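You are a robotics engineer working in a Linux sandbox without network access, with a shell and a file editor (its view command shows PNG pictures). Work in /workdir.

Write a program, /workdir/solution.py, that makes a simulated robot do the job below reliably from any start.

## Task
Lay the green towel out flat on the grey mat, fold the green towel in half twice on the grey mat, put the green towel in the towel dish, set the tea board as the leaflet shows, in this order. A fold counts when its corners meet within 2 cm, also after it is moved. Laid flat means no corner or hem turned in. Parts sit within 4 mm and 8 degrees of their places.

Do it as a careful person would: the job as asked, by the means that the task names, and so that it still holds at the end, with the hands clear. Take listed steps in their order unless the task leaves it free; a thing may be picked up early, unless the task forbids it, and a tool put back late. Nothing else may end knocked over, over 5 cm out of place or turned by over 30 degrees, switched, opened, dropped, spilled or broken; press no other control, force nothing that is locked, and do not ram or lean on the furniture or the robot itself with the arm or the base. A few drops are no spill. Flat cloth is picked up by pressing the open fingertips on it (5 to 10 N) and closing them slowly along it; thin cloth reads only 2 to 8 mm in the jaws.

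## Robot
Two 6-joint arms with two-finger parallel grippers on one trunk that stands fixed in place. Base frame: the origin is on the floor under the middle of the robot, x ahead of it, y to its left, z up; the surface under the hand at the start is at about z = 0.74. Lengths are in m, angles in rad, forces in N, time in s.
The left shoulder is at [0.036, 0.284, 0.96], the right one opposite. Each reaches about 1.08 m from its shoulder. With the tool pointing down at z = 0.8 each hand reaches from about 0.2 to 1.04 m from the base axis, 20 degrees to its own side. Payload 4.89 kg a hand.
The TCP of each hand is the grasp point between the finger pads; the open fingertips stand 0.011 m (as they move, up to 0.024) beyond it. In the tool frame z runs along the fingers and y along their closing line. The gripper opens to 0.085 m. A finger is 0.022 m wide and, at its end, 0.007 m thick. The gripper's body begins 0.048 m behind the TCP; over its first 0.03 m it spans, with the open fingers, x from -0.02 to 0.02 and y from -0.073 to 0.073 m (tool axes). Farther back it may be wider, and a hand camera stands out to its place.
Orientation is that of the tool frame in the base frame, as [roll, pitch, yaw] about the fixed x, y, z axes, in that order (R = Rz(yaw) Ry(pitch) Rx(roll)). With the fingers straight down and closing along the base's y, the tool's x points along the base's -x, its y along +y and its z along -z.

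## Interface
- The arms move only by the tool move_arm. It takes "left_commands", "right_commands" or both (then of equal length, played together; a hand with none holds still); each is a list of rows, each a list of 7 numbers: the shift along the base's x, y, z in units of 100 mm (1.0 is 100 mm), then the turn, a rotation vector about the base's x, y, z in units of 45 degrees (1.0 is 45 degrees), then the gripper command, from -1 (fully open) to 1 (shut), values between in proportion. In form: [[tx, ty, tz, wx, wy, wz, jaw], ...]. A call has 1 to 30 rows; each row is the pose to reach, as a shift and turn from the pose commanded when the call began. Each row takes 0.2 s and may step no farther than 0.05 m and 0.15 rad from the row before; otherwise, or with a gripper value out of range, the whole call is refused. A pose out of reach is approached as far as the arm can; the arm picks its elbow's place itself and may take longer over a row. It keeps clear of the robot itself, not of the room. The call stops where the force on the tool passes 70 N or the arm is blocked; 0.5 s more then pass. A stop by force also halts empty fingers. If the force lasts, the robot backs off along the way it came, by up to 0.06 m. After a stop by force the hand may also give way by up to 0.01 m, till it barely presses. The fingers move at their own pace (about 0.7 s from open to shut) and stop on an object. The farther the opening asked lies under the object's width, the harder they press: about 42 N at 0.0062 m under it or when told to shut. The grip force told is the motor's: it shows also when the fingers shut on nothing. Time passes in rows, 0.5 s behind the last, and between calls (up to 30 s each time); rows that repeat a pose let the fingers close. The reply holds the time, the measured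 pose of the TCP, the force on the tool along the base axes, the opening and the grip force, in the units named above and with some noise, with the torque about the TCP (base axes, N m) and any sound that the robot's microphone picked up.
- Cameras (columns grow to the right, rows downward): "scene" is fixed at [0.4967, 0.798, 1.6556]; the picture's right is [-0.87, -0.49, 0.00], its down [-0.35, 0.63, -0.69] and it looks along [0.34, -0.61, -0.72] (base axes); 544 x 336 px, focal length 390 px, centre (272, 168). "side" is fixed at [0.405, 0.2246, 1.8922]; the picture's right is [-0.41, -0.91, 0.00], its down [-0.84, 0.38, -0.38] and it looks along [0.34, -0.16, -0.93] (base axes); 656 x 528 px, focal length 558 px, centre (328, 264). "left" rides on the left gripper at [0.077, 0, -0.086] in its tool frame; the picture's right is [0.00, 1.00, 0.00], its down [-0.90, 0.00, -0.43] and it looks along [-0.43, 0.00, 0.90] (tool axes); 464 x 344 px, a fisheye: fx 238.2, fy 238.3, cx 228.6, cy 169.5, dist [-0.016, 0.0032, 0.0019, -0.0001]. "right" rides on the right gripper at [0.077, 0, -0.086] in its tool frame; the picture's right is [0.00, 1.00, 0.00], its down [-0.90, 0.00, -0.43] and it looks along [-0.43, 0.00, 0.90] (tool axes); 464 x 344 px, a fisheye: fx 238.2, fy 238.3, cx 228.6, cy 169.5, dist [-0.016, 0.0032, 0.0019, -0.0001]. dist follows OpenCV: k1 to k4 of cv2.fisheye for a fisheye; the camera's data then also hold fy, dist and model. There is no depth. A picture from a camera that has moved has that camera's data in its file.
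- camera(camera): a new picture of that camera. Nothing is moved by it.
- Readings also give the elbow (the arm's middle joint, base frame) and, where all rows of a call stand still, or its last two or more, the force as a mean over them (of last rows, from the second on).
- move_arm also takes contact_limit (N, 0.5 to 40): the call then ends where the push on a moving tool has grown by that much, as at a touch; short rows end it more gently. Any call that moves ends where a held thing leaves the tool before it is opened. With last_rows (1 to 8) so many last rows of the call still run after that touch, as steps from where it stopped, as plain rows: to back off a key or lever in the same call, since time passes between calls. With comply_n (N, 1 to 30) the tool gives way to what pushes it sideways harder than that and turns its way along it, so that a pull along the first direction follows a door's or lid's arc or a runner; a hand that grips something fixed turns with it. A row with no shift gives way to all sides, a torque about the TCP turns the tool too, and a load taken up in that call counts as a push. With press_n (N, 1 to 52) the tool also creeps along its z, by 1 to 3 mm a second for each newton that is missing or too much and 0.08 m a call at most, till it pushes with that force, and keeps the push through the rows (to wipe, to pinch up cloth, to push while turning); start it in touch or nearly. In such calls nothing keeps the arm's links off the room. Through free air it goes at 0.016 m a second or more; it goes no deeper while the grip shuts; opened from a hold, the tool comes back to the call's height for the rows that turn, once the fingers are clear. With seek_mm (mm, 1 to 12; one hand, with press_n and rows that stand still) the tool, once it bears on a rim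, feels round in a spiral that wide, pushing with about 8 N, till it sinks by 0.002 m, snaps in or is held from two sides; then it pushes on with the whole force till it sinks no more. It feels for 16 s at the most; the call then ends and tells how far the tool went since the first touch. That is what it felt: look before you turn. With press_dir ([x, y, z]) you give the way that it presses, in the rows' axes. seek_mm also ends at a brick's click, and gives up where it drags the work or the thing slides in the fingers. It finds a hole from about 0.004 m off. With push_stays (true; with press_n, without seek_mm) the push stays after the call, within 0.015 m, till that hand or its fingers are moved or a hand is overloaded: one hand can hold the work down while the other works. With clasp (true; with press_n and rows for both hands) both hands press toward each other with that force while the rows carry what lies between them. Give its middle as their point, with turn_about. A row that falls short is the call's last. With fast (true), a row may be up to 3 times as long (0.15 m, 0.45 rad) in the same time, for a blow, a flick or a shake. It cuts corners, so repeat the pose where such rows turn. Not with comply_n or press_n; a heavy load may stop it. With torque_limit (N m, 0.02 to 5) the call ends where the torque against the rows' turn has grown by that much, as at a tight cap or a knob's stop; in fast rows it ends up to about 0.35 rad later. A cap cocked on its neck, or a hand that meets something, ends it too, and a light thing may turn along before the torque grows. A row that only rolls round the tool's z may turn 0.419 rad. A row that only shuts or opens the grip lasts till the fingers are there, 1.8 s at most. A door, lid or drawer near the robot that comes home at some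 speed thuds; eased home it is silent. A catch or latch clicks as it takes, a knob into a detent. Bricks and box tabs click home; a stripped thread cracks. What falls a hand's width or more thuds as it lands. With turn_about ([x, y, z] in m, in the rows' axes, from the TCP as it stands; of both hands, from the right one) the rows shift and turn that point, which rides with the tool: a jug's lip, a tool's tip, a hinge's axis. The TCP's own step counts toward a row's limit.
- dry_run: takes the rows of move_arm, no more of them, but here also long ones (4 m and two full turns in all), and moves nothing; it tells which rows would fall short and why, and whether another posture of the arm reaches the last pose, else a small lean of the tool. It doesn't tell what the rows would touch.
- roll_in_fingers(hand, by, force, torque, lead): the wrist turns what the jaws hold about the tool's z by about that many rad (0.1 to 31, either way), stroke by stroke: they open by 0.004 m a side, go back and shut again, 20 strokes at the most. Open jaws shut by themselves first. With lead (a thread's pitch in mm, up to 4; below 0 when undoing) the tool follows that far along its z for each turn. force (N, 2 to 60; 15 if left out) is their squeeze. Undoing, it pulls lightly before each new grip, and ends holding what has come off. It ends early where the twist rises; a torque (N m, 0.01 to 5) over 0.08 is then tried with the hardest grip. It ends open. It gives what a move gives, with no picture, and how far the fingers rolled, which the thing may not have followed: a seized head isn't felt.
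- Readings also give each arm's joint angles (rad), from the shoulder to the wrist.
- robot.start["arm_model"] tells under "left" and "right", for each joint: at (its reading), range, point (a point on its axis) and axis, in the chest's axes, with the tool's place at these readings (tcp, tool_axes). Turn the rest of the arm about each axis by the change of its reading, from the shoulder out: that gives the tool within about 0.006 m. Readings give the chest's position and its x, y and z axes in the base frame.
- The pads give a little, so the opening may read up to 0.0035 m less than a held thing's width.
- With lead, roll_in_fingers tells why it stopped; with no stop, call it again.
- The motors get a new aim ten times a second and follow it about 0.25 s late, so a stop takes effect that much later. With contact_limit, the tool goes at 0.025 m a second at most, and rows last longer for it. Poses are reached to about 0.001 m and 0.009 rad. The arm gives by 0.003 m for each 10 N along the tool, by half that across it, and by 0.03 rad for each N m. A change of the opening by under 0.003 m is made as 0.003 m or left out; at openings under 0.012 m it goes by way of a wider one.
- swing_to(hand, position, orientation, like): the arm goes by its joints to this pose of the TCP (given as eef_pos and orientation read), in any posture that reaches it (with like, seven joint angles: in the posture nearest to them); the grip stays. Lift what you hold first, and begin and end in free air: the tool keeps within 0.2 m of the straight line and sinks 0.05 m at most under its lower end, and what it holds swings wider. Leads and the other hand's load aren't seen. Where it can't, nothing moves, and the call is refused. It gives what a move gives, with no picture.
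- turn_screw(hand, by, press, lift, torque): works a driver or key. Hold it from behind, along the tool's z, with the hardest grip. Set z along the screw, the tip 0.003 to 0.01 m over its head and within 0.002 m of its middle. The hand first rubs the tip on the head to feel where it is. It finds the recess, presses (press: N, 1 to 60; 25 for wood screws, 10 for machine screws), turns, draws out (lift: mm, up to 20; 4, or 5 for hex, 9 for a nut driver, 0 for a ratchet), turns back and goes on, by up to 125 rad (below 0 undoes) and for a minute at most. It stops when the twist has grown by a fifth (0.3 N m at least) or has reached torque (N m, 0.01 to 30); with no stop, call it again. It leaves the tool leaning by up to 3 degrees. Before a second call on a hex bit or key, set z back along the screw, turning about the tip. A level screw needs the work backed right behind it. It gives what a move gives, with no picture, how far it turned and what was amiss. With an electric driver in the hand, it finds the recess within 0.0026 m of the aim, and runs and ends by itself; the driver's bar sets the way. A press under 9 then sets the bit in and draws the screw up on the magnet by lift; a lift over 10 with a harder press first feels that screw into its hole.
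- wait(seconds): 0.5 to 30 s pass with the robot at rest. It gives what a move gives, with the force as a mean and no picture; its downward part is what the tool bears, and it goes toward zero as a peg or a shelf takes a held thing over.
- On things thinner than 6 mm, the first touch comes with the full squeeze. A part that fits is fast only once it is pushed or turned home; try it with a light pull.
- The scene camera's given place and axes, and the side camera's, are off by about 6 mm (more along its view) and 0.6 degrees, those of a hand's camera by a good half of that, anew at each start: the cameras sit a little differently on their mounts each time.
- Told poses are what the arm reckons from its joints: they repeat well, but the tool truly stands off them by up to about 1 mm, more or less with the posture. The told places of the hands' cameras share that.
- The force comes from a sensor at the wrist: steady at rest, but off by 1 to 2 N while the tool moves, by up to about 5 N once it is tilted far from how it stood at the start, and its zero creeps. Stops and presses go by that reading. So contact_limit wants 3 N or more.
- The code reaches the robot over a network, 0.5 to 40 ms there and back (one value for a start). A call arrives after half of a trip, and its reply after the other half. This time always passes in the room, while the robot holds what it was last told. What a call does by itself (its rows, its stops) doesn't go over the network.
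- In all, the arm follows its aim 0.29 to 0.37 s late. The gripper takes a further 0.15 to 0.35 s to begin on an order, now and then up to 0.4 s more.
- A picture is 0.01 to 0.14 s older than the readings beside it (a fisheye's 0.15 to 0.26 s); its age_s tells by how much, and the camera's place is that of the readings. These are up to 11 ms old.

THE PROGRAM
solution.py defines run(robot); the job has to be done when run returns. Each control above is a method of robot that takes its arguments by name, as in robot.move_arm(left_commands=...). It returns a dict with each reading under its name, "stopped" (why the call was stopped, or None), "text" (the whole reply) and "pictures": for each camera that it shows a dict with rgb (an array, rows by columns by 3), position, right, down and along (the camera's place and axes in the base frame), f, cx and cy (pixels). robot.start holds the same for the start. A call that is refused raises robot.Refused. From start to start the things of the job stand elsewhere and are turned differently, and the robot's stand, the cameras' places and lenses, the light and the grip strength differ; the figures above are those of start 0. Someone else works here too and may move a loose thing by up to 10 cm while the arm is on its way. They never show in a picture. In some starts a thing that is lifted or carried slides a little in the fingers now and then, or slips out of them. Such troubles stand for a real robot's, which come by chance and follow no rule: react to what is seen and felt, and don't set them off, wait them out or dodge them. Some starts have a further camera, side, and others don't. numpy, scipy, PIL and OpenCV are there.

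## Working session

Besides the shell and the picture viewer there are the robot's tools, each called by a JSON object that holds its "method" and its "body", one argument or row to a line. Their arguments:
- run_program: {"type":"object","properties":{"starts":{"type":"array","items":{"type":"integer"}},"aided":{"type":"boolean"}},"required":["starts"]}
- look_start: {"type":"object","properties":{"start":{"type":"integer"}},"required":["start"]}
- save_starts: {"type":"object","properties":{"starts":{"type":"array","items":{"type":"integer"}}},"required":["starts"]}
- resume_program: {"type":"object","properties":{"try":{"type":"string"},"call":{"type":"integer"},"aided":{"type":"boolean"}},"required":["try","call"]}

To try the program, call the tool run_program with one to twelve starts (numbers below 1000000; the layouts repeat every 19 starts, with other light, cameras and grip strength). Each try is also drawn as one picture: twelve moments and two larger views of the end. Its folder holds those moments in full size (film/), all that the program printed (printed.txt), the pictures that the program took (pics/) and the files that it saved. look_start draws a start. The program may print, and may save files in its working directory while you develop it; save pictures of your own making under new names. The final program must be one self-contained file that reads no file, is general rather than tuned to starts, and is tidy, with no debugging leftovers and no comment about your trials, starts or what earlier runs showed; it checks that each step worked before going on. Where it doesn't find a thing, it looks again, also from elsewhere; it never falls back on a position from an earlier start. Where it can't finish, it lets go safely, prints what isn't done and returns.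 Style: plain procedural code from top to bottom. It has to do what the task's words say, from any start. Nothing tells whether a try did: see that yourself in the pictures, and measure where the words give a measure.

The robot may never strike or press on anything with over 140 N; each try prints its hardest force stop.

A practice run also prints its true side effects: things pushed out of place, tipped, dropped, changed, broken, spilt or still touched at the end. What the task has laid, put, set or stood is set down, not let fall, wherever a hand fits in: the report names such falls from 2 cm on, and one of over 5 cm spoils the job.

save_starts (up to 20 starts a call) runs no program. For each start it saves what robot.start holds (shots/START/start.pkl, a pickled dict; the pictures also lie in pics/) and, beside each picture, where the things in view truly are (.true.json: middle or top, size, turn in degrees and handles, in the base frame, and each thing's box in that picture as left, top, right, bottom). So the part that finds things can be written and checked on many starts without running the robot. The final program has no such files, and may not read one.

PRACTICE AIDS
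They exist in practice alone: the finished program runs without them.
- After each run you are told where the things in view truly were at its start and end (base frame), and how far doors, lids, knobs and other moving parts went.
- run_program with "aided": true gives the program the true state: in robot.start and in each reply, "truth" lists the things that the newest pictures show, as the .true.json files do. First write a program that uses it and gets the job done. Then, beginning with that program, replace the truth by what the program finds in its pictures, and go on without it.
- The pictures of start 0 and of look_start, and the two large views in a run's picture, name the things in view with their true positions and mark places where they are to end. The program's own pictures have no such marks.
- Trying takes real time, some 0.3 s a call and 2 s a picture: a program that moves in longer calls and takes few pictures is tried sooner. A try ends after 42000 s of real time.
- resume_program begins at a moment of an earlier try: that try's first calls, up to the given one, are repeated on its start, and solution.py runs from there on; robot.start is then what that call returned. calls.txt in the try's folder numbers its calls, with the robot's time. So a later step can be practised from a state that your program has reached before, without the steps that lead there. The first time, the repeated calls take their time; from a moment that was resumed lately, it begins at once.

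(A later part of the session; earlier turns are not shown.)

```bash
cd /workdir && cat dev/fl.py
```

```text
def on_mat(x, y, z=0.0):
    """A place given from the mat's middle, with its height over the mat."""
    return S["mat"] + [x, y, TOP + z]


def survey(name=""):
    """The left hand's view of the whole mat."""
    go("left", above("left", 0.86), (on_mat(-0.11, 0, 0.35), point(0, 0.1), 0.085), hold=2)
    return shot("left", name)


def park_right():
    return [above("right", 0.86), (on_mat(-0.27, -0.36, 0.22), point(0.8, 0.3))]


def locate_mat():
    """Finds the mat, and learns from its edges how both hand cameras sit on their mounts."""
    move(left=above("left", 1.09), right=above("right", 1.12))
    for y in (0.35, 0.1, 0.6):
        go("left", (V(0.72, y, 1.09), point(0, 0.12), 0.085), hold=2)
        pics = [shot("left", "cal")]
        found = find_mat(pics[0], V(0.8, y))
        if found:
            break
    else:
        raise Trouble("the grey mat was not found")
    S["mat"] = found[0]
    for side in (-1, 1):
        go("left", (on_mat(-0.04, -0.05 * side, 0.22), tool(side * 1.5)), hold=2)
        pics.append(shot("left", "cal"))
    S["fix"]["left"], S["mat"], yaw = calibrate(pics, *found)
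    go("left", (on_mat(-0.3, 0.15, 0.38), point(-0.1, 0.5)))
    pics = []
    for x, y, z, spin in ((-0.17, -0.16, 0.33, 0.7), (-0.14, -0.15, 0.2, 2.2), (-0.1, -0.2, 0.2, -0.8)):
        go("right", tips("right", on_mat(x, y, z), spin, 0.085, level=0), hold=2)
        pics.append(shot("right", "cal"))
    S["fix"]["right"] = calibrate(pics, S["mat"], yaw)[0]
    board = find_board(pics[-1], on_mat(-0.1, -0.3))
    S["edge"] = S["mat"][1] - MAT / 2 + 0.015
    if board:
        S["edge"] = max(S["edge"], board[0][1] + abs(V(np.sin(board[1]), np.cos(board[1]))) @ BOARD / 2 + 0.03)
    S["front"] = S["mat"][0] - 0.243
    S["lane"] = max(S["mat"][1] - 0.03, S["edge"] + TOWEL / 2)


def pressing(force):
    return dict(press_n=force, press_dir=[0, 0, -1])


def stand(jobs, opening, force=7):
    """The open fingertips are set down and levelled till both press. A job is their middle, closing direction and the tool's axes."""
    rise = dict.fromkeys(jobs, 0.0)

    def aim(h, height=0.0):
        middle, out, R = jobs[h]
        R = turn(np.cross(UP, out), rise[h] / (opening + 0.007)) @ R
        behind = lifted(R[:, 2]) * max(0, height - 0.01) / R[2, 2]
        return over(lifted(middle, TOP + height) + behind, R, opening), R, opening

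    move(**{h: [aim(h, 0.08), aim(h, 0.025)] for h in jobs}, hold=3)
    free = {h: wrench(h) for h in jobs}
    move(**{h: [aim(h, 0.01), aim(h, 0.003)] for h in jobs}, contact_limit=6)
    for _ in range(6):
        move(**{h: (None, aim(h)[1]) for h in jobs}, hold=3, **pressing(force))
        push = {h: (wrench(h)[0] - free[h][0])[2] for h in jobs}
        share = {h: (free[h][1] - wrench(h)[1]) @ np.cross(UP, jobs[h][1]) / max(2, push[h]) / (opening / 2 + 0.0035) for h in jobs}
        log("   share", *["%s %.2f F%.1f rise%.1f z%.4f lean%.2f" % (h[0], share[h], push[h], rise[h] * 1000, fingertips(h)[2], np.arccos(-pose(h)[1][2, 2])) for h in jobs])
        if all(push[h] > 0.65 * force and abs(share[h]) < 0.55 for h in jobs):
            break
        for h in jobs:
            rise[h] -= 0.0006 * np.clip(share[h], -1, 1) * (push[h] > 0.5 * force)


def gather(hands, opening, force=7, lift=0.03, advance=None):
    """The fingertips close slowly while they press, at first advancing, and lift the ridge of cloth that rises between them."""
    move(**{h: [(pose(h)[0] + (advance[h] * min(1, (opening - w) / 0.02) if advance else 0), None, w)
                for w in np.linspace(opening, 0, int(opening / 0.004) + 1)[1:]] for h in hands}, hold=2, **pressing(force))
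    move(**{h: above(h, pose(h)[0][2] + lift) for h in hands})
    log("RESULT", {h[0]: width(h) for h in hands})


def pinch(jobs, opening, force=7, lift=0.03):
    stand(jobs, opening, force)
    gather(list(jobs), opening, force, lift)


def grip(h, middle, out, yaw, least=0.0):
    """A job for pinch, with the fingers as upright as the reach allows; at its limit they are turned a little, to stay level."""
    toward = np.sign(np.sin(2 * (heading(h, middle) - yaw)))
    for skew in np.arange(0, 0.4, 0.05):
        R = upright(h, lifted(middle, TOP), yaw + toward * skew, spare=0.022, least=least)
        if abs(R[2, 1]) < 1e-6:
            break
    return middle, turn(UP, toward * skew) @ out, R


def holds(h):
    return width(h) > 0.0005


def lift_heap():
    """The right hand pinches the towel just inside its rim, where it lies beside the mat."""
    place = on_mat(0.1, -0.55)
    go("right", above("right", 1.1), (lifted(place, 1.1) + [-0.1, 0.06, 0], tool(0, 0.25), 0.085), hold=2)
    for attempt in range(6):
        mask = towel_mask(shot("right", "heap"), place, 0.25, TOP + 0.01)
        if mask is None:
            raise Trouble("the green towel was not found")
        inner = np.argwhere(ndimage.distance_transform_edt(mask) > 26 + 4 * attempt)[:, ::-1] * 0.001 + place[:2] - 0.25
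        found = lifted(inner[np.argmin(inner @ flat(-0.45)[:2])], TOP)
        moved, place = np.linalg.norm(found - place), found
        log("heap", found, moved)
        lean = 0.15
        while lean < 0.5 and (links("right", place, point(-1.1, lean))["end"][1] < S["mat"][1] - 0.66):
            lean += 0.03
        R = point(-1.1, lean)
        while lean < 0.7 and not feasible("right", over(place, R, 0.04), R, 0.03):
            lean += 0.03
            R = point(-0.6, lean)
        if moved < 0.03 and pose("right")[0][2] < 1.0:
            pinch({"right": (place, R[:, 1], R)}, 0.04, lift=0.1)
            if holds("right"):
                return
        go("right", (place - 0.2 * R[:, 2] + [0, 0.01, 0], R, 0.085), hold=2)
    raise Trouble("the green towel could not be picked up")


def catch_lowest(h, head, lean):
    """The hand takes the lowest tip of the towel that hangs from the other. Gives the length that hung."""
    other = HANDS[h == "left"]
    for attempt in range(4):
        top, pics = fingertips(other), []
        for swing in (-0.5, 0.0, 0.5):
            go(h, (lifted(top, 1.14) - 0.16 * flat(head + swing), point(head + swing, 1.2), 0.07), hold=2 + 12 * (not pics))
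            pics.append(shot(h, "hang"))
        tip = hanging_tip(pics, top)
        if tip is None or not holds(other):
            raise Trouble("the towel fell")
        log("TIP", h[0], tip.round(3), "len %.3f" % (top[2] - tip[2]), *([(tip - S["own"][np.argmin(np.linalg.norm(S["own"] - tip, axis=1))]).round(3), "lowest", S["own"][:, 2].min()] if "own" in S else []))
        change = np.clip(top[2] + 1.11 - tip[2], 1.34, 1.55) - top[2]
        if abs(change) > 0.015:
            go(other, at_height(other, pose(other)[0][2] + change), step=0.03)
            if abs(change) > 0.09:
                continue
            tip = tip + fingertips(other) - top
        aim, slope = tip + 0.008 * UP, lean
        while slope > 1.4 and not feasible(h, aim - 0.1 * unit(point(head, slope)[:, 2] + flat(head)), point(head, slope)):
            slope -= 0.05
        R = point(head, slope)
        go(h, (aim - 0.1 * unit(R[:, 2] + flat(head)), R), (aim - 0.05 * R[:, 2],), (aim - 0.004 * R[:, 2],))
        go(h, (None, None, 0.0)); say("corner")
        if holds(h):
            return fingertips(other)[2] - tip[2]
        snap(h, "missed")
        go(h, (None, None, 0.07), (aim - 0.13 * flat(head),), hold=2)
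    raise Trouble("no corner of the hanging towel could be caught")


def hang_from_right():
    go("right", above("right", 1.03), (on_mat(-0.01, -0.45, 0.48), point(0.3, 0.9)),
       (on_mat(-0.07, -0.22, 0.62), point(heading("right", on_mat(-0.07, -0.22)), 1.35)))


def hang_from_left():
    p, R = pose("right")
    high = V(S["mat"][0] - 0.13, 0.6 * S["mat"][1] + 0.01, 1.5)
    move(left=[(lifted(high, 1.3) + [0, 0.04, 0], point(0.0, 1.2, 2.5)), (high, point(0.25, 1.14, 2.85))],
         right=[(p - 0.1 * R[:, 2] - [0, 0.03, 0],), (lifted(high, 1.14) - 0.18 * flat(0.1), point(0.1, 1.2), 0.07)])


def pass_over(keeper):
    """Both hands come level with the towel slack between them, and the other one lets go."""
    apart = max(0.17, 0.8 * np.linalg.norm(pose("left")[0] - pose("right")[0])) * V(0.15, -0.99, 0)
    if keeper == "left":
        p = on_mat(-0.07, -0.06, 0.5)
        move(left=(p, point(-0.3, 1.5, 1.4)), right=(p + apart, point(0.5, 1.2)))
    else:
        p = on_mat(-0.07, -0.24, 0.58)
        move(left=(p - apart, point(0.0, 1.2, 2.0)), right=(p, point(heading("right", p), 1.35)))
    go(HANDS[keeper == "left"], (None, None, 0.07))
    if keeper == "right":
        p, R = pose("left")
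        go("left", (p - 0.1 * R[:, 2],), (on_mat(-0.26, -0.05, 0.4), point(-0.3, 1.2)))


def take_diagonal():
    """Starting from the right hand's hold, the hands take the lowest tip in turn until they hold opposite corners."""
    for _ in range(4):
        catch_lowest("left", -0.3, 2.0)
        pass_over("left")
        hang_from_left()
        if catch_lowest("right", 0.55, 1.7) > 1.17 * TOWEL:
            return
        pass_over("right")
    raise Trouble("the towel did not hang out by a corner")


def cloth_frame(along, normal, bend):
    """The tool's axes when the cloth leaves the jaws along that line, bent by that much from the fingers."""
    t = V(-np.sin(bend), 0, -np.cos(bend))
    return np.c_[along, normal, np.cross(along, normal)] @ np.c_[t, [0, 1, 0], np.cross(t, [0, 1, 0])].T


def lay_triangle():
    """The towel is laid doubled along its diagonal, its free corners away from the robot; the right hand keeps its corner."""
    (pl, Rl), (pr, Rr) = pose("left"), pose("right")
    span = np.linalg.norm(pl - pr) - 0.01
    along, ahead = flat(1.36), flat(1.36 - np.pi / 2)

    def both(forward, height, pitch, span, rise=0.0):
        p = on_mat(-0.2, -0.22, 0.06 + height) + ahead * forward
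        normal = -UP * np.cos(pitch) - ahead * np.sin(pitch)
        return (p + along * span + rise * UP, cloth_frame(-along, -normal, 1.75)), (p, cloth_frame(along, normal, 1.7))

    left, right = both(0.24, 0.26, 0.15, span)
    ways = dict(left=[], right=[])
    for t in (0.25, 0.5, 0.75, 1.0):
        middle = (pl + pr) / 2 * (1 - t) + (left[0] + right[0]) / 2 * t
        half = unit(unit(pl - pr) * (1 - t) + along * t) * span / 2
        ways["left"].append((middle + half, between("left", (pl, Rl, 0), (*left, 0), t)[1]))
        ways["right"].append((middle - half, between("right", (pr, Rr, 0), (*right, 0), t)[1]))
    move(**ways)
    way = [both(*w, span + 0.02, rise) for *w, rise in
           ((0.24, 0.19, 0.35, 0), (0.17, 0.13, 0.55, 0), (0.02, 0.01, 0.85, 0.03), (0, 0, 0.85, 0.04))]
    move(left=[w[0] for w in way], right=[w[1] for w in way], step=0.03); say("triangle")
    p, R = pose("left")
    go("left", (p - 0.03 * along,), (None, None, 0.05), (None,), (None,), (p - 0.05 * R[:, 2] + 0.06 * UP,))


def take_apex():
    """The left hand pinches the upper one of the triangle's two free corners."""
    for attempt in range(3):
        rim = outline(survey("triangle"), S["mat"])
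        if rim is None or not holds("right"):
            break
        apex = max(vertices(rim), key=lambda v: v["p"] @ flat(1.36 - np.pi / 2))
        hem = -apex["before"]
        inward = np.cross(UP, hem)
        middle = apex["p"] - hem * (0.018 + 0.008 * attempt) + inward * (0.031 + 0.004 * attempt)
        yaw = angle(hem) if hem[1] > -0.3 else angle(-hem)
        pinch({"left": grip("left", middle, inward, yaw)}, 0.04)
        if holds("left"):
            return
    raise Trouble("the towel's free corner could not be pinched")


def lay_sheet():
    """The towel, held by two neighbouring corners, is set down at its far hem and laid toward the robot.

    The held hem is let go beyond the table's edge, where it hangs out straight.
    """
    far = V(S["front"] + TOWEL - 0.04, S["lane"] - TOWEL / 2 + 0.03, TOP)

    def both(back, height, span):
        t = np.clip((0.3 - height) / 0.28, 0, 1)
        p = far + [-back, 0, height]
        return {"left": (p + [0, span, 0.004 * t], tool(np.pi / 2, 0.35 + 0.3 * t)),
                "right": (p + [0.01 * t, 0, 0], point(0.68, 1.3 - 0.6 * min(1, 1.3 * t), -2.05 + 0.45 * t))}

    def apart():
        return np.linalg.norm((pose("left")[0] - pose("right")[0])[:2])

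    move(**{h: [above(h, 1.0), w] for h, w in both(0.05, 0.35, min(TOWEL - 0.06, apart())).items()})
    go("left", (pose("left")[0] + [0, 0.06, 0],), contact_limit=3.5, step=0.02); say("stretched")
    span = apart() - 0.006
    log("span", span, far)
    move(**both(0, 0.325, span), step=0.02, hold=7)
    snap("left", "sheet")
    way = [both(back, height, span) for back, height in ((0.005, 0.295), (0.11, 0.19), (0.21, 0.09), (0.275, 0.04), (0.318, 0.005))]
    move(**{h: [w[h] for w in way] for h in HANDS}, step=0.025); say("laid")
    snap("left", "laid")
    move(**{h: (None, None, 0.04) for h in HANDS}, hold=4)
    move(**{h: [(pose(h)[0] - 0.05 * pose(h)[1][:, 2],)] for h in HANDS}, step=0.015)
    move(left=above("left", 0.95), right=park_right())


def walk_on():
    """Tugs at the two far corners in turn draw the towel onto the mat and smooth it."""
    goals = {k: V(S["mat"][0] + 0.128, S["lane"] + side * TOWEL / 2, 0) for k, side in ((1, -1), (2, 1))}
    for _ in range(14):
        rim = outline(survey("walk"), S["mat"])
        tops = extremes(rim)
        lag = {k: goals[k][0] - tops[k][0] for k in goals}
        k = max(lag, key=lag.get)
        if lag[k] < 0.009:
            break
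        drift = (goals[1] + goals[2] - tops[1] - tops[2])[1] / 2
        stroke = min(lag[k] + 0.004, lag[k] - lag[3 - k] + 0.032, 0.065)
        side = 2 * k - 3
        way = V(stroke, side * 0.25 * stroke + np.clip(drift, -0.25 * stroke, 0.25 * stroke), 0)
        log("   walk", k, "lag %.3f %.3f" % (lag[1], lag[2]), "hem %.3f" % np.linalg.norm(tops[1] - tops[2]), way.round(3))
        tug(tops[k] - [0.03, side * 0.043, 0], way)
    return rim


def tug(start, way, force=11):
    """The left hand's parted fingertips press on the cloth and slide it along."""
    down = dict(press_n=force, press_dir=[0, 0, -1])
    R = upright("left", lifted(start + way, TOP), 0.0, spare=0.02)
    go("left", *[resting(lifted(start, TOP + z), R, 0.04) for z in (0.07, 0.015)], hold=1)
    go("left", resting(lifted(start, TOP + 0.003), R, 0.04), step=0.008)
    go("left", (None,), hold=2, **down)
    go("left", (pose("left")[0] + way,), step=0.01, hold=1, **down)


def flaws(rim, corners):
    """Lengths of the two sides, and how far the outline keeps from the worst corner of its rectangle."""
    blunt = max(np.linalg.norm(rim - c[:2], axis=1).min() for c in corners)
    return np.linalg.norm(corners[1] - corners[0]), np.linalg.norm(corners[3] - corners[0]), blunt


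def draw_over_edge(ends, yaws, least=0.0):
    """The hands hold the ends of a crease. They draw the hanging halves over the table's edge onto the mat, and let go."""
    def both(way, opening=0.0):
        return {h: [tips(h, V(S["mat"][0] + x, ends[h], TOP + z), yaws[h], opening, least=least * (h == "right")) for x, z in way] for h in HANDS}

    move(**both([(-0.13, 0.175), (-0.29, 0.17), (-0.3, 0.1)]), step=0.04, hold=2); say("hung")
    snap("left", "hung")
    move(**both([(-0.19, 0.095), (-0.11, 0.055), (-0.058, 0.018), (-0.043, 0.008)]), step=0.025, hold=1); say("placed")
    move(**both([(-0.04, 0.012)], 0.03), hold=4)
    move(left=above("left", 0.86), right=above("right", 0.86))
    go("right", *park_right())


def fold_one(corners):
    """Both hands lift the towel by its middle line."""
    ends = {"right": (corners[0] + corners[1]) / 2, "left": (corners[2] + corners[3]) / 2}
    across = unit(ends["left"] - ends["right"])
    ahead = np.cross(across, UP)
    ends = {h: ends[h] + 0.016 * k * across for h, k in zip(HANDS, (-1, 1))}
    pinch({h: grip(h, ends[h], ahead, angle(-across)) for h in HANDS}, 0.04)
    if not all(map(holds, HANDS)):
        raise Trouble("the towel's middle line could not be pinched")
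    half = np.linalg.norm(ends["left"] - ends["right"]) / 2
    middle = (ends["left"] + ends["right"])[1] / 2
    draw_over_edge({"left": middle + half, "right": middle - half}, dict.fromkeys(HANDS, -np.pi / 2))
```

```bash
cd /workdir && cat dev/f2.py dev/e11.py dev/e19.py dev/dbg.py dev/zoom.py dev/sv.py dev/mv.py lg.sh dev/sm.py dev/state.py
```

```text
def hem_at(pic, place, ahead):
    """How far ahead of that place the towel's outline begins."""
    steps = np.arange(-0.015, 0.022, 0.0002)
    points = lifted(place, TOP + 0.001) + np.linspace(-0.025, 0.025, 26)[:, None, None] * np.cross(UP, ahead) + steps[:, None] * ahead
    green = ndimage.gaussian_filter1d(greenness(sample(pic["rgb"], project(pic, points)).mean(0)), 2)
    return steps[np.argmax(green > (np.median(green[:25]) + np.median(green[-25:])) / 2)]


def bare_margin(hem, ahead):
    """The left hand pushes the upper hem back until a strip of the lower one shows, and stays. Gives the place of the lower hem."""
    R = tool(angle(ahead), -0.45, angle(ahead))
    go("left", *[resting(lifted(hem + 0.04 * ahead, TOP + z), R, 0.04) for z in (0.07, 0.015)], hold=1)
    go("left", resting(lifted(hem + 0.04 * ahead, TOP + 0.004), R, 0.04), step=0.008)
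    go("left", (None,), hold=2, **pressing(6))
    stroke, before = 0.0135, hem_at(shot("left", "pressed"), hem, ahead)
    for _ in range(3):
        go("left", (pose("left")[0] + stroke * ahead,), step=0.005, hold=2, **pressing(6))
        now = hem_at(shot("left", "tugged"), hem, ahead)
        log("   hem", round(before, 4), round(now, 4))
        stroke, before = now - before, now
        if stroke < 0.0015:
            break
    return hem + now * ahead


def fold_two(corners):
    """The hands pinch the middle of the crease and of the lower hem, turn the hanging towel by a quarter and draw it on."""
    across = unit(corners[3] + corners[2] - corners[1] - corners[0])
    ahead = np.cross(across, UP)
    ends = {"right": bare_margin((corners[0] + corners[3]) / 2, ahead) + 0.001 * ahead, "left": (corners[1] + corners[2]) / 2 - 0.009 * ahead}
    least = {"right": 0.55, "left": 0.0}
    jobs = {h: grip(h, ends[h], across, angle(ahead), least[h]) for h in HANDS}
    go("right", resting(lifted(ends["right"] - 0.09 * ahead, TOP + 0.1), jobs["right"][2], 0.04))
    stand({"right": jobs["right"]}, 0.04)
    snap("right", "stood")
    go("left", (pose("left")[0] + 0.02 * UP + 0.01 * ahead,), (pose("left")[0] + 0.05 * UP + 0.09 * ahead,))
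    stand({"left": jobs["left"]}, 0.04)
    move(left=(None,), right=(None,), hold=2, **pressing(7))
    gather(HANDS, 0.04)
    snap("right", "lifted")
    if not all(map(holds, HANDS)):
        raise Trouble("the folded towel's middle line could not be pinched")
    half, middle = np.linalg.norm(ends["left"] - ends["right"]) / 2 - 0.001, (ends["left"] + ends["right"]) / 2
    goal = V(S["mat"][0] - 0.13, S["edge"] + 0.015 + half, 0)
    move(**{h: [tips(h, middle + (goal - middle) * t + k * half * flat(yaw) + (TOP + 0.175) * UP, yaw, least=least[h])
                for t in (0, 0.25, 0.5, 0.75, 1) for yaw in [angle(ahead) * (1 - t) + np.pi / 2 * t]]
            for h, k in zip(HANDS, (1, -1))}, step=0.03, spin=0.1)
    draw_over_edge({"left": goal[1] + half, "right": goal[1] - half}, dict.fromkeys(HANDS, np.pi / 2), least["right"])


def carry(corners, dish):
    """Each hand straddles a near corner of the folded towel. They set its crease down at the dish's far side and lay it in."""
    across = unit(corners[3] - corners[0])
    ahead = np.cross(across, UP)
    sides = {"left": 1, "right": -1}
    inward = {h: unit(ahead - k * across) for h, k in sides.items()}
    ends = {"left": corners[3] + 0.028 * inward["left"], "right": corners[0] + 0.028 * inward["right"]}
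    stand({h: grip(h, ends[h], np.cross(UP, inward[h]), angle(inward[h])) for h in HANDS}, 0.084)
    advance = {"left": 0.0 * inward["left"], "right": 0.01 * inward["right"]}
    gather(HANDS, 0.084, lift=0.02, advance=advance)
    ends = {h: ends[h] + advance[h] for h in HANDS}
    snap("left", "lifted"); snap("right", "lifted")
    if not all(map(holds, HANDS)):
        raise Trouble("the folded towel could not be pinched")
    middle = (corners[0] + corners[3]) / 2 + 0.022 * ahead
    held = {h: turn(UP, -angle(ahead)) @ (ends[h] - middle) for h in HANDS}

    def both(way, opening=0.0):
        return {h: [tips(h, lifted(p, TOP + z) + held[h], -k * np.pi / 4, opening, level=0.3) for p, z in way] for h, k in sides.items()}

    def at(*way):
        return [(dish + [x, 0, 0], z) for x, z in way]

    move(**both([(middle + 0.06 * ahead, 0.1), (middle + 0.11 * ahead, 0.175)] + at((0.075, 0.175), (0.075, 0.14))), step=0.025, hold=2)
    snap("left", "carried"); snap("right", "carried")
    move(**both(at((0.065, 0.12), (0.01, 0.07), (-0.04, 0.022), (-0.06, 0.008))), step=0.018, hold=1)
    snap("left", "dish_placed"); snap("right", "dish_placed")
    move(**{h: (None, None, 0.035) for h in HANDS}, hold=4)
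    move(left=above("left", 0.86), right=above("right", 0.86))
    go("right", *park_right())
    go("left", (lifted(dish, 0.94) + [-0.03, 0.04, 0], tool(0, 0.35, -0.3), 0.085), hold=2)
    snap("left", "dish")

def run(robot):
    begin(robot)
    way = 1 if which() % 2 == 0 else -1
    try:
        locate_mat()
        try: lift_heap()
        except Trouble: lift_heap()
        hang_from_right()
        take_diagonal()
        lay_triangle()
        take_apex()
        lay_sheet()
        rim = walk_on()
        c = box(rim)
        a, b, blunt = flaws(rim, c)
        log("FLAT %.3f %.3f blunt %.3f" % (a, b, blunt), (c.mean(0) - S["mat"]).round(3), angle(c[1] - c[0]).round(2))
        if min(a, b) < 0.295 or blunt > 0.025: return
        fold_one(c)
        rim = outline(survey("one"), S["mat"]); c = box(rim); log("ONE", np.round(flaws(rim, c), 3))
        fold_two(c)
        pic = survey("two")
        rim = outline(pic, S["mat"]); c = box(rim); log("TWO", np.round(flaws(rim, c), 3))
        if max(flaws(rim, c)) > 0.19: return
        go("left", (on_mat(0, -0.3, 0.28), tool(0, 0.3, -0.2)), hold=2)
        dish = find_dish(shot("left", "dishlook"), on_mat(0.05, -0.3))[0]
        carry(c, dish)
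    except Trouble as e:
        log("TROUBLE", e); print("trouble", e)

def run(robot):
    begin(robot)
    restore()
    try:
        c = box(outline(survey("one"), S["mat"]))
        fold_two(c)
        rim = outline(survey("two"), S["mat"]); c = box(rim); log("TWO", np.round(flaws(rim, c), 3))
        if max(flaws(rim, c)) > 0.19: return
        carry(c, on_mat(0.075, -0.343))
    except Trouble as e:
        log("TROUBLE", e); print("trouble", e)

import pickle as _pk, time as _time
_N = [0]
_T0 = _time.time()
def log(*a):
    with open("log.txt", "a") as f: print(*a, file=f)

def truth(name, r=None):
    r = r or S["now"]
    return [x for x in (r.get("truth") or []) if x["name"] == name]

def shot(cam, name=""):
    r = S["robot"].camera(camera=cam)
    if cam not in r["pictures"]: return
    raw = r["pictures"][cam]
    p = corrected(raw, S["fix"].get(cam, np.zeros(6))); p["truth"] = r.get("truth"); p["tcp"] = {h: pose(h) for h in HANDS}; p["fix"] = S["fix"].get(cam); p["mat"] = S.get("mat")
    _N[0] += 1
    _pk.dump(p, open(f"k{_N[0]:03d}_{cam}_{name}.pkl", "wb"))
    t = truth("green towel", r)
    if t:
        o = S["own"] = np.array(t[0]["own_corners"])
        log("   towel", name, "open", t[0].get("lies_open"), "own", t[0].get("own_corners"), "top", t[0].get("top_z"), "spread %.3f" % np.linalg.norm(o[:, None] - o, axis=-1).max(), "k%d" % _N[0])
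    return p
snap = shot

def say(tag, r=None):
    r = r or S["now"]
    extra = [l for l in r["text"].split("\n") if not l.startswith(("left_", "right_", "time_s", "chest", "stopped")) and "joints allow" not in l]
    log(tag, "t=%.1f" % r["time_s"], "wall=%.0f" % (_time.time() - _T0), (r["stopped"] or "")[:60], *[f"| {h[0]} {r[h+'_eef_pos']} F{r[h+'_wrist_force']} w={r[h+'_gripper_width']}" for h in HANDS], *extra)

def which():
    sig = {0:0.5228,1:0.5703,2:0.6114,3:0.6881,4:0.6177,5:0.5573,6:0.5538,7:0.6676,8:0.5516,9:0.6831,10:0.5944,11:0.6646,12:0.6473,13:0.6341,14:0.5341,15:0.5735,16:0.5489,17:0.6543,18:0.5749}
    return min(sig, key=lambda k: abs(sig[k] - S["robot"].start["left_eef_pos"][0]))
"""zoom.py regex cols dir... : enlarged, brightened middles of saved pictures"""
import pickle,glob,cv2,sys,re,numpy as np
ims=[]
for d in sys.argv[3:]:
    for f in sorted(glob.glob(f'/workdir/runs/{d}/k*.pkl')):
        if not re.search(sys.argv[1],f.split('/')[-1]): continue
        c=pickle.load(open(f,'rb'))['rgb'][110:290,120:340,::-1].astype(np.float32)
        c=cv2.resize(np.clip((c/255)**0.6*290,0,255).astype(np.uint8),None,fx=1.6,fy=1.6,interpolation=cv2.INTER_CUBIC)
        cv2.putText(c,d[4:]+' '+f.split('/')[-1][:-4],(2,14),0,0.45,(0,255,255)); ims.append(c)
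n=int(sys.argv[2]); ims+=[ims[0]*0]*(-len(ims)%n)
cv2.imwrite('/workdir/v/a.png',np.vstack([np.hstack(ims[i:i+n]) for i in range(0,len(ims),n)]))
import sys,re
exec(open('/workdir/dev/off.py').read())
run,s,pat=sys.argv[1:4]; n=int(sys.argv[4]) if len(sys.argv)>4 else 4
ims=[]
for f in sorted(glob.glob(f'/workdir/runs/{run}_start{s}/k*.pkl')):
    name=f.split('/')[-1][5:-4]
    if not re.search(pat,name): continue
    p=L(f); im=bgr(p) if name.startswith(('left','right')) else crop(p,300)
    im=cv2.resize(im,(300,222),interpolation=cv2.INTER_AREA) if name.startswith(('left','right')) else im[39:261]
    cv2.putText(im,name,(3,12),0,0.45,(0,255,255),1); ims.append(im)
while len(ims)%n: ims.append(ims[0]*0)
cv2.imwrite('/workdir/v/a.png',np.vstack([np.hstack(ims[i:i+n]) for i in range(0,len(ims),n)]))
"""mv.py regex cols w dir... : pictures of several tries, one row group a try"""
import sys,re
exec(open('/workdir/dev/off.py').read())
pat,n,w=sys.argv[1],int(sys.argv[2]),int(sys.argv[3]); h=w*344//464; ims=[]
for d in sys.argv[4:]:
    for f in sorted(glob.glob(f'/workdir/runs/{d}/k*.pkl')):
        name=f.split('/')[-1][5:-4]
        if not re.search(pat,name) or not name.startswith(('left','right')): continue
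        im=cv2.resize(bgr(L(f)),(w,h),interpolation=cv2.INTER_AREA)
        cv2.putText(im,d.replace('_start',' ')+' '+name,(3,12),0,0.45,(0,255,255),1); ims.append(im)
    if '--' not in pat:
        while len(ims)%n: ims.append(ims[0]*0)
while len(ims)%n: ims.append(ims[0]*0)
cv2.imwrite('/workdir/v/a.png',np.vstack([np.hstack(ims[i:i+n]) for i in range(0,len(ims),n)]))
#!/bin/bash
# lg.sh run "starts" pattern : compact log lines
for s in $2; do echo "== $s"; grep -E "$3" /workdir/runs/$1_start$s/log.txt | sed -E 's/F\[[^]]*\]//g; s/ wall=[0-9]+//; s/([0-9]\.[0-9]{3})[0-9]+(,|\])/\1\2/g; s/  +/ /g; s/0\./\./g' | cut -c1-${4:-170}; done
"""sm.py RUN : one line a stage for each start"""
import sys,glob,re,ast,numpy as np
for d in sorted(glob.glob(f'/workdir/runs/{sys.argv[1]}_start*'),key=lambda d:int(d.split('start')[1])):
    out=[]; n=0
    for l in open(d+'/log.txt'):
        m=re.match(r'\s+towel (\w+) open (\S+) own (\[.*\]\]) top (\S+)',l)
        if m:
            o=np.array(ast.literal_eval(m[3])); D=np.sort(np.linalg.norm(o[:,None]-o,axis=-1)[np.triu_indices(4,1)])
            if m[1]=='walk': n+=1; last=m[2]; first=m[2] if n==1 else first
            if m[1]=='one': out.append('one %d'%(D[1]*1000))
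            if m[1] in ('two','dish','carried','hung','final'): out.append('%s %d'%(m[1],D[-1]*1000))
        if l.startswith('FLAT'): out.append('walks %d open %s %s'%(n,last,l[5:].strip().replace('0.','.')))
        if l.startswith('TROUBLE'): out.append(l.strip()[:70])
        if l.startswith('RESULT') and n: out.append(re.sub(r"[{}' ]|0\.00","",l[8:].strip()))
    print(d.split('start')[1],'|'.join(out))
"""state.py RUN STARTS... : prints code that restores the calibration of these tries"""
import sys, pickle, glob, re, numpy as np
run=sys.argv[1]; out={}
for s in sys.argv[2:]:
    d=f'/workdir/runs/{run}_start{s}'; st={}
    for h in ('left','right'):
        p=pickle.load(open(sorted(glob.glob(d+f'/k*_{h}_*.pkl'))[-1],'rb')); st[h]=p['fix'].round(5).tolist(); st['mat']=p['mat'].round(4).tolist()
    m=re.search(r'^board \[\s*(\S+)\s+(\S+).*\] (\S+) (\S+)',open(d+'/log.txt').read(),re.M)
    y,a=float(m[2]),float(m[3]); st['edge']=round(float(max(st['mat'][1]-.195,y+abs(np.sin(a))*.088+abs(np.cos(a))*.069+.03)),3)
    st['sig']=[t for f in sorted(glob.glob(d+'/k*.pkl')) for t in (pickle.load(open(f,'rb'))['truth'] or []) if t['name']=='tea board'][0]; st['sig']=st['sig'].get('centre') or st['sig'].get('middle')
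    out[int(s)]=st
print('_STATE =',out)
print('''def restore():
    t = truth("tea board", S["robot"].camera(camera="scene"))[0]; n = min(_STATE, key=lambda k: np.linalg.norm(V(*_STATE[k]["sig"]) - (t.get("centre") or t.get("middle")))); log("start", n); S["n"] = n
    st = _STATE[n]; S["front"] = st["mat"][0] - 0.243; S["lane"] = max(st["mat"][1] - 0.03, st["edge"] + TOWEL / 2); S["mat"] = V(*st["mat"]); S["edge"] = st["edge"]; S["fix"] = {h: V(*st[h]) for h in HANDS}
''')
```

```bash
cd /workdir && rm -f v/a.png && python3 dev/zoom.py 'pressed|right_stood|tugged' 5 060_start3 060_start6 060_start9 && ./lg.sh 060 "3 6 9" 'hem|towel (one|pressed|tugged|stood)' 200
```

```text
== 3
 walk 1 lag .169 .132 hem .311 [ .065 -.023 . ]
 walk 2 lag .104 .120 hem .309 [.047 .02 . ]
 walk 1 lag .096 .075 hem .309 [ .052 -.017 . ]
 walk 2 lag .046 .058 hem .308 [.044 .018 . ]
 walk 1 lag .037 .016 hem .310 [ .041 -.014 . ]
 towel one open .51 own [[.628, .492, .742], [.626, .488, .746], [.629, .173, .743], [.632, .176, .742]] top .752 spread .319 k25
 towel pressed open .51 own [[.628, .492, .742], [.626, .488, .746], [.629, .173, .743], [.632, .176, .742]] top .752 spread .319 k26
 towel tugged open .5 own [[.627, .49, .742], [.627, .485, .746], [.629, .175, .743], [.632, .176, .742]] top .753 spread .315 k27
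 hem -.0004 .006
 towel tugged open .49 own [[.628, .487, .742], [.628, .482, .746], [.629, .178, .743], [.633, .178, .742]] top .759 spread .309 k28
 hem .006 .0126
 towel tugged open .48 own [[.628, .484, .742], [.628, .479, .746], [.629, .181, .743], [.633, .181, .742]] top .764 spread .303 k29
 hem .0126 .0188
 towel stood open .48 own [[.628, .484, .742], [.628, .478, .746], [.63, .181, .743], [.633, .181, .742]] top .764 spread .303 k30
== 6
 walk 1 lag .158 .133 hem .313 [ .058 -.022 . ]
 walk 2 lag .102 .123 hem .311 [.054 .022 . ]
 walk 1 lag .083 .073 hem .307 [ .042 -.016 . ]
 walk 2 lag .045 .062 hem .310 [.049 .017 . ]
 walk 1 lag .026 .014 hem .310 [ .03 -.015 . ]
 towel one open .5 own [[.628, .405, .743], [.63, .407, .742], [.624, .089, .742], [.623, .089, .744]] top .752 spread .318 k25
 towel pressed open .5 own [[.628, .405, .743], [.63, .407, .742], [.624, .089, .742], [.623, .09, .744]] top .752 spread .318 k26
 towel tugged open .5 own [[.627, .403, .743], [.629, .405, .742], [.624, .09, .742], [.623, .092, .744]] top .755 spread .315 k27
 hem -.0008 .0058
 towel tugged open .48 own [[.627, .4, .743], [.629, .403, .742], [.624, .092, .742], [.623, .095, .743]] top .761 spread .311 k28
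 hem .0058 .012
 towel tugged open .47 own [[.628, .397, .743], [.629, .4, .742], [.624, .095, .742], [.623, .098, .744]] top .765 spread .305 k29
 hem .012 .0184
 towel stood open .47 own [[.628, .397, .743], [.629, .399, .742], [.624, .095, .742], [.623, .098, .744]] top .765 spread .304 k30
== 9
 walk 1 lag .161 .128 hem .314 [ .065 -.027 . ]
 walk 2 lag .096 .110 hem .312 [.045 .021 . ]
 walk 1 lag .082 .066 hem .311 [ .049 -.019 . ]
 walk 2 lag .035 .044 hem .311 [.04 .017 . ]
 walk 1 lag .024 .004 hem .312 [ .028 -.011 . ]
 towel one open .51 own [[.63, .545, .743], [.631, .229, .742], [.63, .227, .743], [.63, .544, .745]] top .748 spread .318 k34
 towel pressed open .51 own [[.63, .545, .743], [.631, .229, .742], [.63, .227, .743], [.63, .544, .745]] top .748 spread .318 k35
 towel tugged open .49 own [[.629, .544, .743], [.631, .23, .742], [.63, .23, .744], [.63, .541, .745]] top .754 spread .314 k36
 hem .0006 .0072
 towel tugged open .48 own [[.629, .541, .743], [.631, .232, .742], [.63, .233, .744], [.63, .538, .745]] top .758 spread .309 k37
 hem .0072 .0138
 towel tugged open .48 own [[.63, .538, .743], [.632, .236, .742], [.63, .236, .744], [.631, .535, .745]] top .761 spread .302 k38
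 hem .0138 .0192
 towel stood open .48 own [[.63, .538, .743], [.632, .236, .742], [.63, .236, .744], [.631, .535, .745]] top .761 spread .302 k39
```

View /workdir/v/a.png

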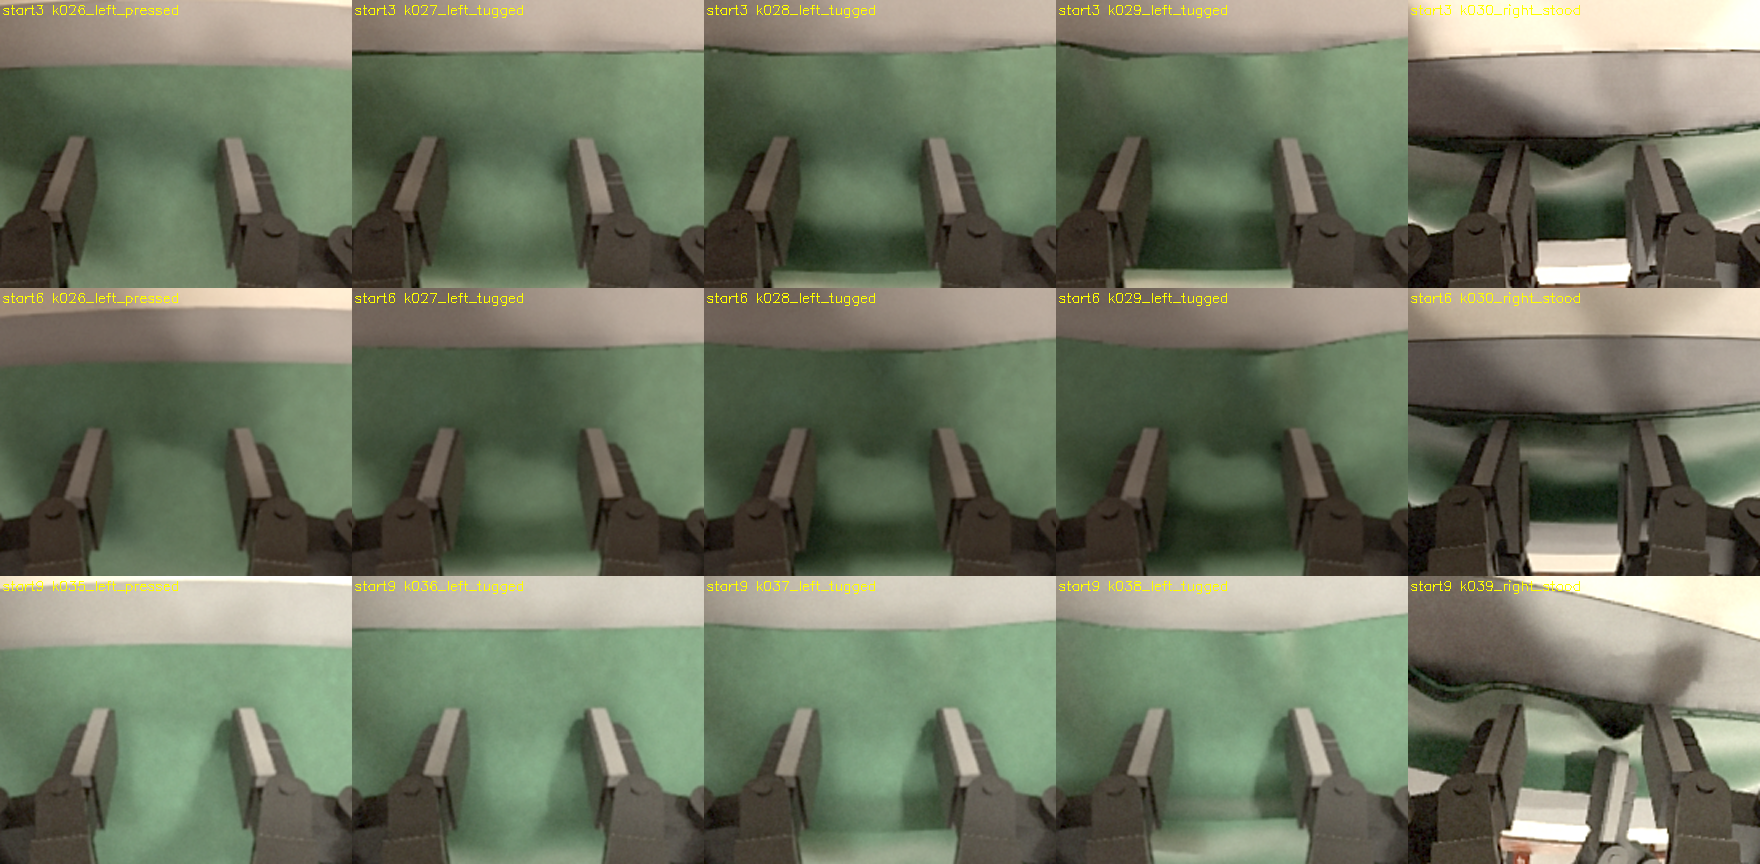

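```bash
cd /workdir
cat v/layouts.txt | cut -c1-220 | head -24; cat dev/stub.py dev/fake.py; grep -n "Left\|camera" runs/060_start6/calls.txt | tail -22
```

```text
== 0 [0.5228, 0.2013, 1.0197] [0.6637, -0.3459, 1.021] [0.0002, 0.0, 0.9601] [('scene', (336, 544), [0.5, 0.8, 1.66], 390.0), ('side', (528, 656), [0.4, 0.22, 1.89], 558.3)]
    clay teapot (0.761, -0.162, 0.766) [0.106, 0.059, 0.052] -94.0  
    green towel (0.973, -0.197, 0.758)   0.32 0.798
    grey mat (0.81, 0.37, 0.741) [0.42, 0.42] -90.0  
    tasting cup (0.64, -0.26, 0.757) [0.046, 0.046, 0.034] -64.0  
    tasting cup (0.642, -0.185, 0.757) [0.046, 0.046, 0.034] -84.0  
    tasting cup (0.653, -0.111, 0.757) [0.046, 0.046, 0.034] 87.0  
    tea board (0.643, 0.024, 0.75) [0.176, 0.138, 0.021] 92.0  
    tea strainer (0.716, -0.289, 0.759) [0.041, 0.041, 0.039] -172.0  
    teapot lid (0.779, -0.257, 0.756) [0.043, 0.043, 0.032] -94.0  
    towel dish (0.885, 0.027, 0.744) [0.194, 0.194] -90.0  
== 1 [0.5703, 0.277, 1.0251] [0.6738, -0.3602, 1.0594] [-0.0, 0.0, 0.9601] [('scene', (336, 544), [1.31, 0.65, 1.57], 289.9), ('side', (528, 656), [0.17, 0.91, 1.17], 535.9)]
    clay teapot (0.734, -0.101, 0.766) [0.106, 0.059, 0.052] -88.0  
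    green towel (0.935, -0.209, 0.76)   0.28 0.805
    grey mat (0.81, 0.37, 0.741) [0.42, 0.42] -90.0  
    tasting cup (0.624, -0.267, 0.757) [0.046, 0.046, 0.034] 140.0  
    tasting cup (0.64, -0.066, 0.757) [0.046, 0.046, 0.034] 58.0  
    tasting cup (0.653, -0.192, 0.757) [0.046, 0.046, 0.034] -93.0  
    tea board (0.672, 0.113, 0.751) [0.176, 0.138, 0.021] 94.0  
    tea strainer (0.711, -0.262, 0.759) [0.041, 0.041, 0.039] -79.0  
    teapot lid (0.781, -0.259, 0.756) [0.043, 0.043, 0.032] -95.0  
    towel dish (0.885, 0.027, 0.744) [0.194, 0.194] -90.0  
== 2 [0.6114, 0.2508, 1.0759] [0.653, -0.3156, 1.0419] [0.0, 0.0, 0.96] [('scene', (336, 544), [0.14, 1.12, 1.62], 461.6), ('side', (528, 656), [0.56, 0.08, 1.9], 622.6)]
    clay teapot (0.712, -0.158, 0.766) [0.106, 0.059, 0.052] -95.0  
import json as _j, glob as _g
_st={"k":0}
_my=truth("grey mat",_fake.start)[0]["top"][1]
def shot(cam,name=""): _st["name"]=name; return name
def snap(*a): pass
def find_mat(p,c): return V(.81,_my,0),0.0
def find_dish(p,c): return V(.885,_my-.343,0),0.0
def find_board(p,c): return V(.67,.113 if which() in (1,4) else _my-.315,0),1.6
def calibrate(p,m,y): return np.zeros(6),m,y
def towel_mask(pic,c,half,z):
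    t=truth("green towel",_fake.start)[0]["centre"]; X,Y=np.meshgrid(*[np.arange(-half,half,.001)]*2)
    return np.hypot(X+c[0]-t[0],Y+c[1]-t[1])<.07
def hanging_tip(pics,top):
    _st["k"]+=1
    return top-[0,0,(.3 if top[1]<_my-.2 and top[0]>.72 else .33 if _st["k"]<4 and _st.get("twice") else .42)]
_st["twice"]=True
def outline(pic, c, **k):
    x,y=.77,_my-.01; way=1
    if pic=="triangle":
        A=V(0.60,_my-0.2); P=[A,A+0.3*flat(1.36-.78)[:2],A+.424*flat(1.36)[:2]]
    elif pic=="walk":
        _st["w"]=_st.get("w",-1)+1; n=_st["w"]; y=S["lane"]; a=min(.94,.82+.05*((n+1)//2)); b=min(.94,.821+.05*(n//2))
        P=[V(.62,y-.158),V(a,y-.158),V(b,y+.158),V(.62,y+.158)]
    else:
        x0,x1,y0,y1={"over":(.55,.81,y-.158,y+.158),"flat":(x-.158,x+.158,y-.158,y+.158),"one":(.622,.785,S["lane"]-.158,S["lane"]+.158),"two":(.622,.785,S["edge"]+.01,S["edge"]+.172)}[pic.replace("tugged","one")]
        P=[V(x0,y0),V(x1,y0),V(x1,y1),V(x0,y1)]
    n=len(P)
    return np.concatenate([np.linspace(P[i],P[(i+1)%n],int(np.linalg.norm(P[i]-P[(i+1)%n])*1000),endpoint=False) for i in range(n)])
def width(h): return max(0.003,S["now"][h+"_gripper_width"])
_T=Trouble
class Trouble(Exception):
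    def __init__(s,*a):
        import traceback; print(a,[f.line[:60] for f in traceback.extract_stack()[2:-2]]); print(open('log.txt').read().split('\n')[-2][:300])
"""Kinematic stand-in for the robot: runs solution.py offline to catch errors in paths."""
import sys, pickle, json, glob, os, numpy as np
from scipy.spatial.transform import Rotation as Rot
def segd(a,b,c,d):
    t=np.linspace(0,1,9)[:,None]; return np.linalg.norm((a+(b-a)*t)[:,None]-(c+(d-c)*t)[None],axis=-1).min()
class Fake:
    class Refused(Exception): pass
    def __init__(s, i, g, t0=None):
        s.start = pickle.load(open(f'/workdir/shots/{i}/start.pkl','rb')); s.g=g
        th={}
        for f in glob.glob(f'/workdir/shots/{i}/pics/*.true.json'):
            for t in json.load(open(f))['things']: th[(t['name'],str(t.get('centre',t.get('top'))))]=t
        s.start['truth']=list(th.values()); s.now=dict(s.start); s.held=None; s.gap=(9,); s.spare={'left':(9,),'right':(9,)}; s.n=0
    def caps(s,h,p,R):
        k=s.g['links'](h,p,R); b=np.array([.06,.42 if h=='left' else -.42,.96]); m=k['end']+k['across']*.134
        s.spare[h]=min(s.spare[h],(round(k['spare'],3),s.n))
        return [(b,k['elbow'],.06),(k['elbow'],k['end'],.05),(k['end'],m,.05),(m,k['wrist'],.05),(k['wrist'],p-.06*R[:,2],.045),(p-.06*R[:,2],p,.012)]
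    def move_arm(s, **k):
        n=dict(s.now); s.n+=1; P={}
        N=len(k.get('left_commands') or k.get('right_commands'))
        for h in ('left','right'):
            rows=k.get(h+'_commands'); p0=np.array(n[h+'_eef_pos']); R0=Rot.from_euler('xyz',n[h+'_orientation'])
            P[h]=[(p0,R0.as_matrix())]*N
            if rows:
                a=np.array([[0]*7]+rows,float); f=3 if k.get('fast') else 1
                assert len(rows)<=30 and np.linalg.norm(np.diff(a[:,:3],axis=0),axis=1).max()<=0.5*f
                P[h]=[(p0+r[:3]*.1,(Rot.from_rotvec(r[3:6]*np.pi/4)*R0).as_matrix()) for r in a[1:]]
                n[h+'_eef_pos']=P[h][-1][0].round(4).tolist()
                n[h+'_orientation']=Rot.from_matrix(P[h][-1][1]).as_euler('xyz').tolist()
                n[h+'_gripper_width']=max(0.0015,(1-a[-1,6])*.0425); n['time_s']=s.now['time_s']+.2*len(rows)+.5
                if a[-1,6]>.9 and s.now[h+'_gripper_width']>0.01: s.held=h
        for l,r in zip(P['left'],P['right']):
            A,B=s.caps('left',*l),s.caps('right',*r)
            s.gap=min(s.gap,min((round(segd(a[0],a[1],b[0],b[1])-a[2]-b[2],3),s.n,i,j) for i,a in enumerate(A) for j,b in enumerate(B)))
        if s.held:
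            p=np.array(n[s.held+'_eef_pos'])
            for t in n['truth']:
                if t['name']=='green towel': t['own_corners']=(np.array([[0,0,-(.41 if p[2]>1.35 else .16)],[.05,0,-.15],[0,.05,-.1],[0,0,0]])+p).tolist()
        s.now=n; return n
    def camera(s, camera): return s.now
    def wait(s, seconds): return s.now
if __name__=='__main__':
    os.makedirs('/tmp/fake',exist_ok=True); os.chdir('/tmp/fake')
    for i in map(int,sys.argv[1:]):
        if os.path.exists('log.txt'): os.remove('log.txt')
        g={}; exec(compile(open('/workdir/solution.py').read(),'solution.py','exec'),g); r=Fake(i,g); g['_fake']=r
        if os.path.exists('/workdir/dev/stub.py'): exec(open('/workdir/dev/stub.py').read(),g)
        try: g['run'](r); print(i,'ok',round(r.now['time_s']),'gap',[float(x) for x in r.gap],'spare',{h:[float(x) for x in v] for h,v in r.spare.items()})
        except Exception as e:
            import traceback; print(i,repr(e),[f.line[:70] for f in traceback.extract_tb(e.__traceback__)[1:4]]); print(open('log.txt').read().split('\n')[-2][:300])
31:31 64.4 s camera
33:33 66.3 s camera
41:41 84.8 s camera
43:43 86.6 s camera
45:45 88.5 s camera
53:53 108.7 s camera
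62:62 132.2 s camera
64:64 137.1 s camera
69:69 148.1 s camera
75:75 158.9 s camera
81:81 168.8 s camera
87:87 178.7 s camera
93:93 189.5 s camera
100:100 200.0 s camera
108:108 222.8 s camera
114:114 237.1 s camera
118:118 241.8 s camera
120:120 243.4 s camera
122:122 244.8 s camera
124:124 246.2 s camera
129:129 254.1 s camera
138:138 270.5 s camera
```

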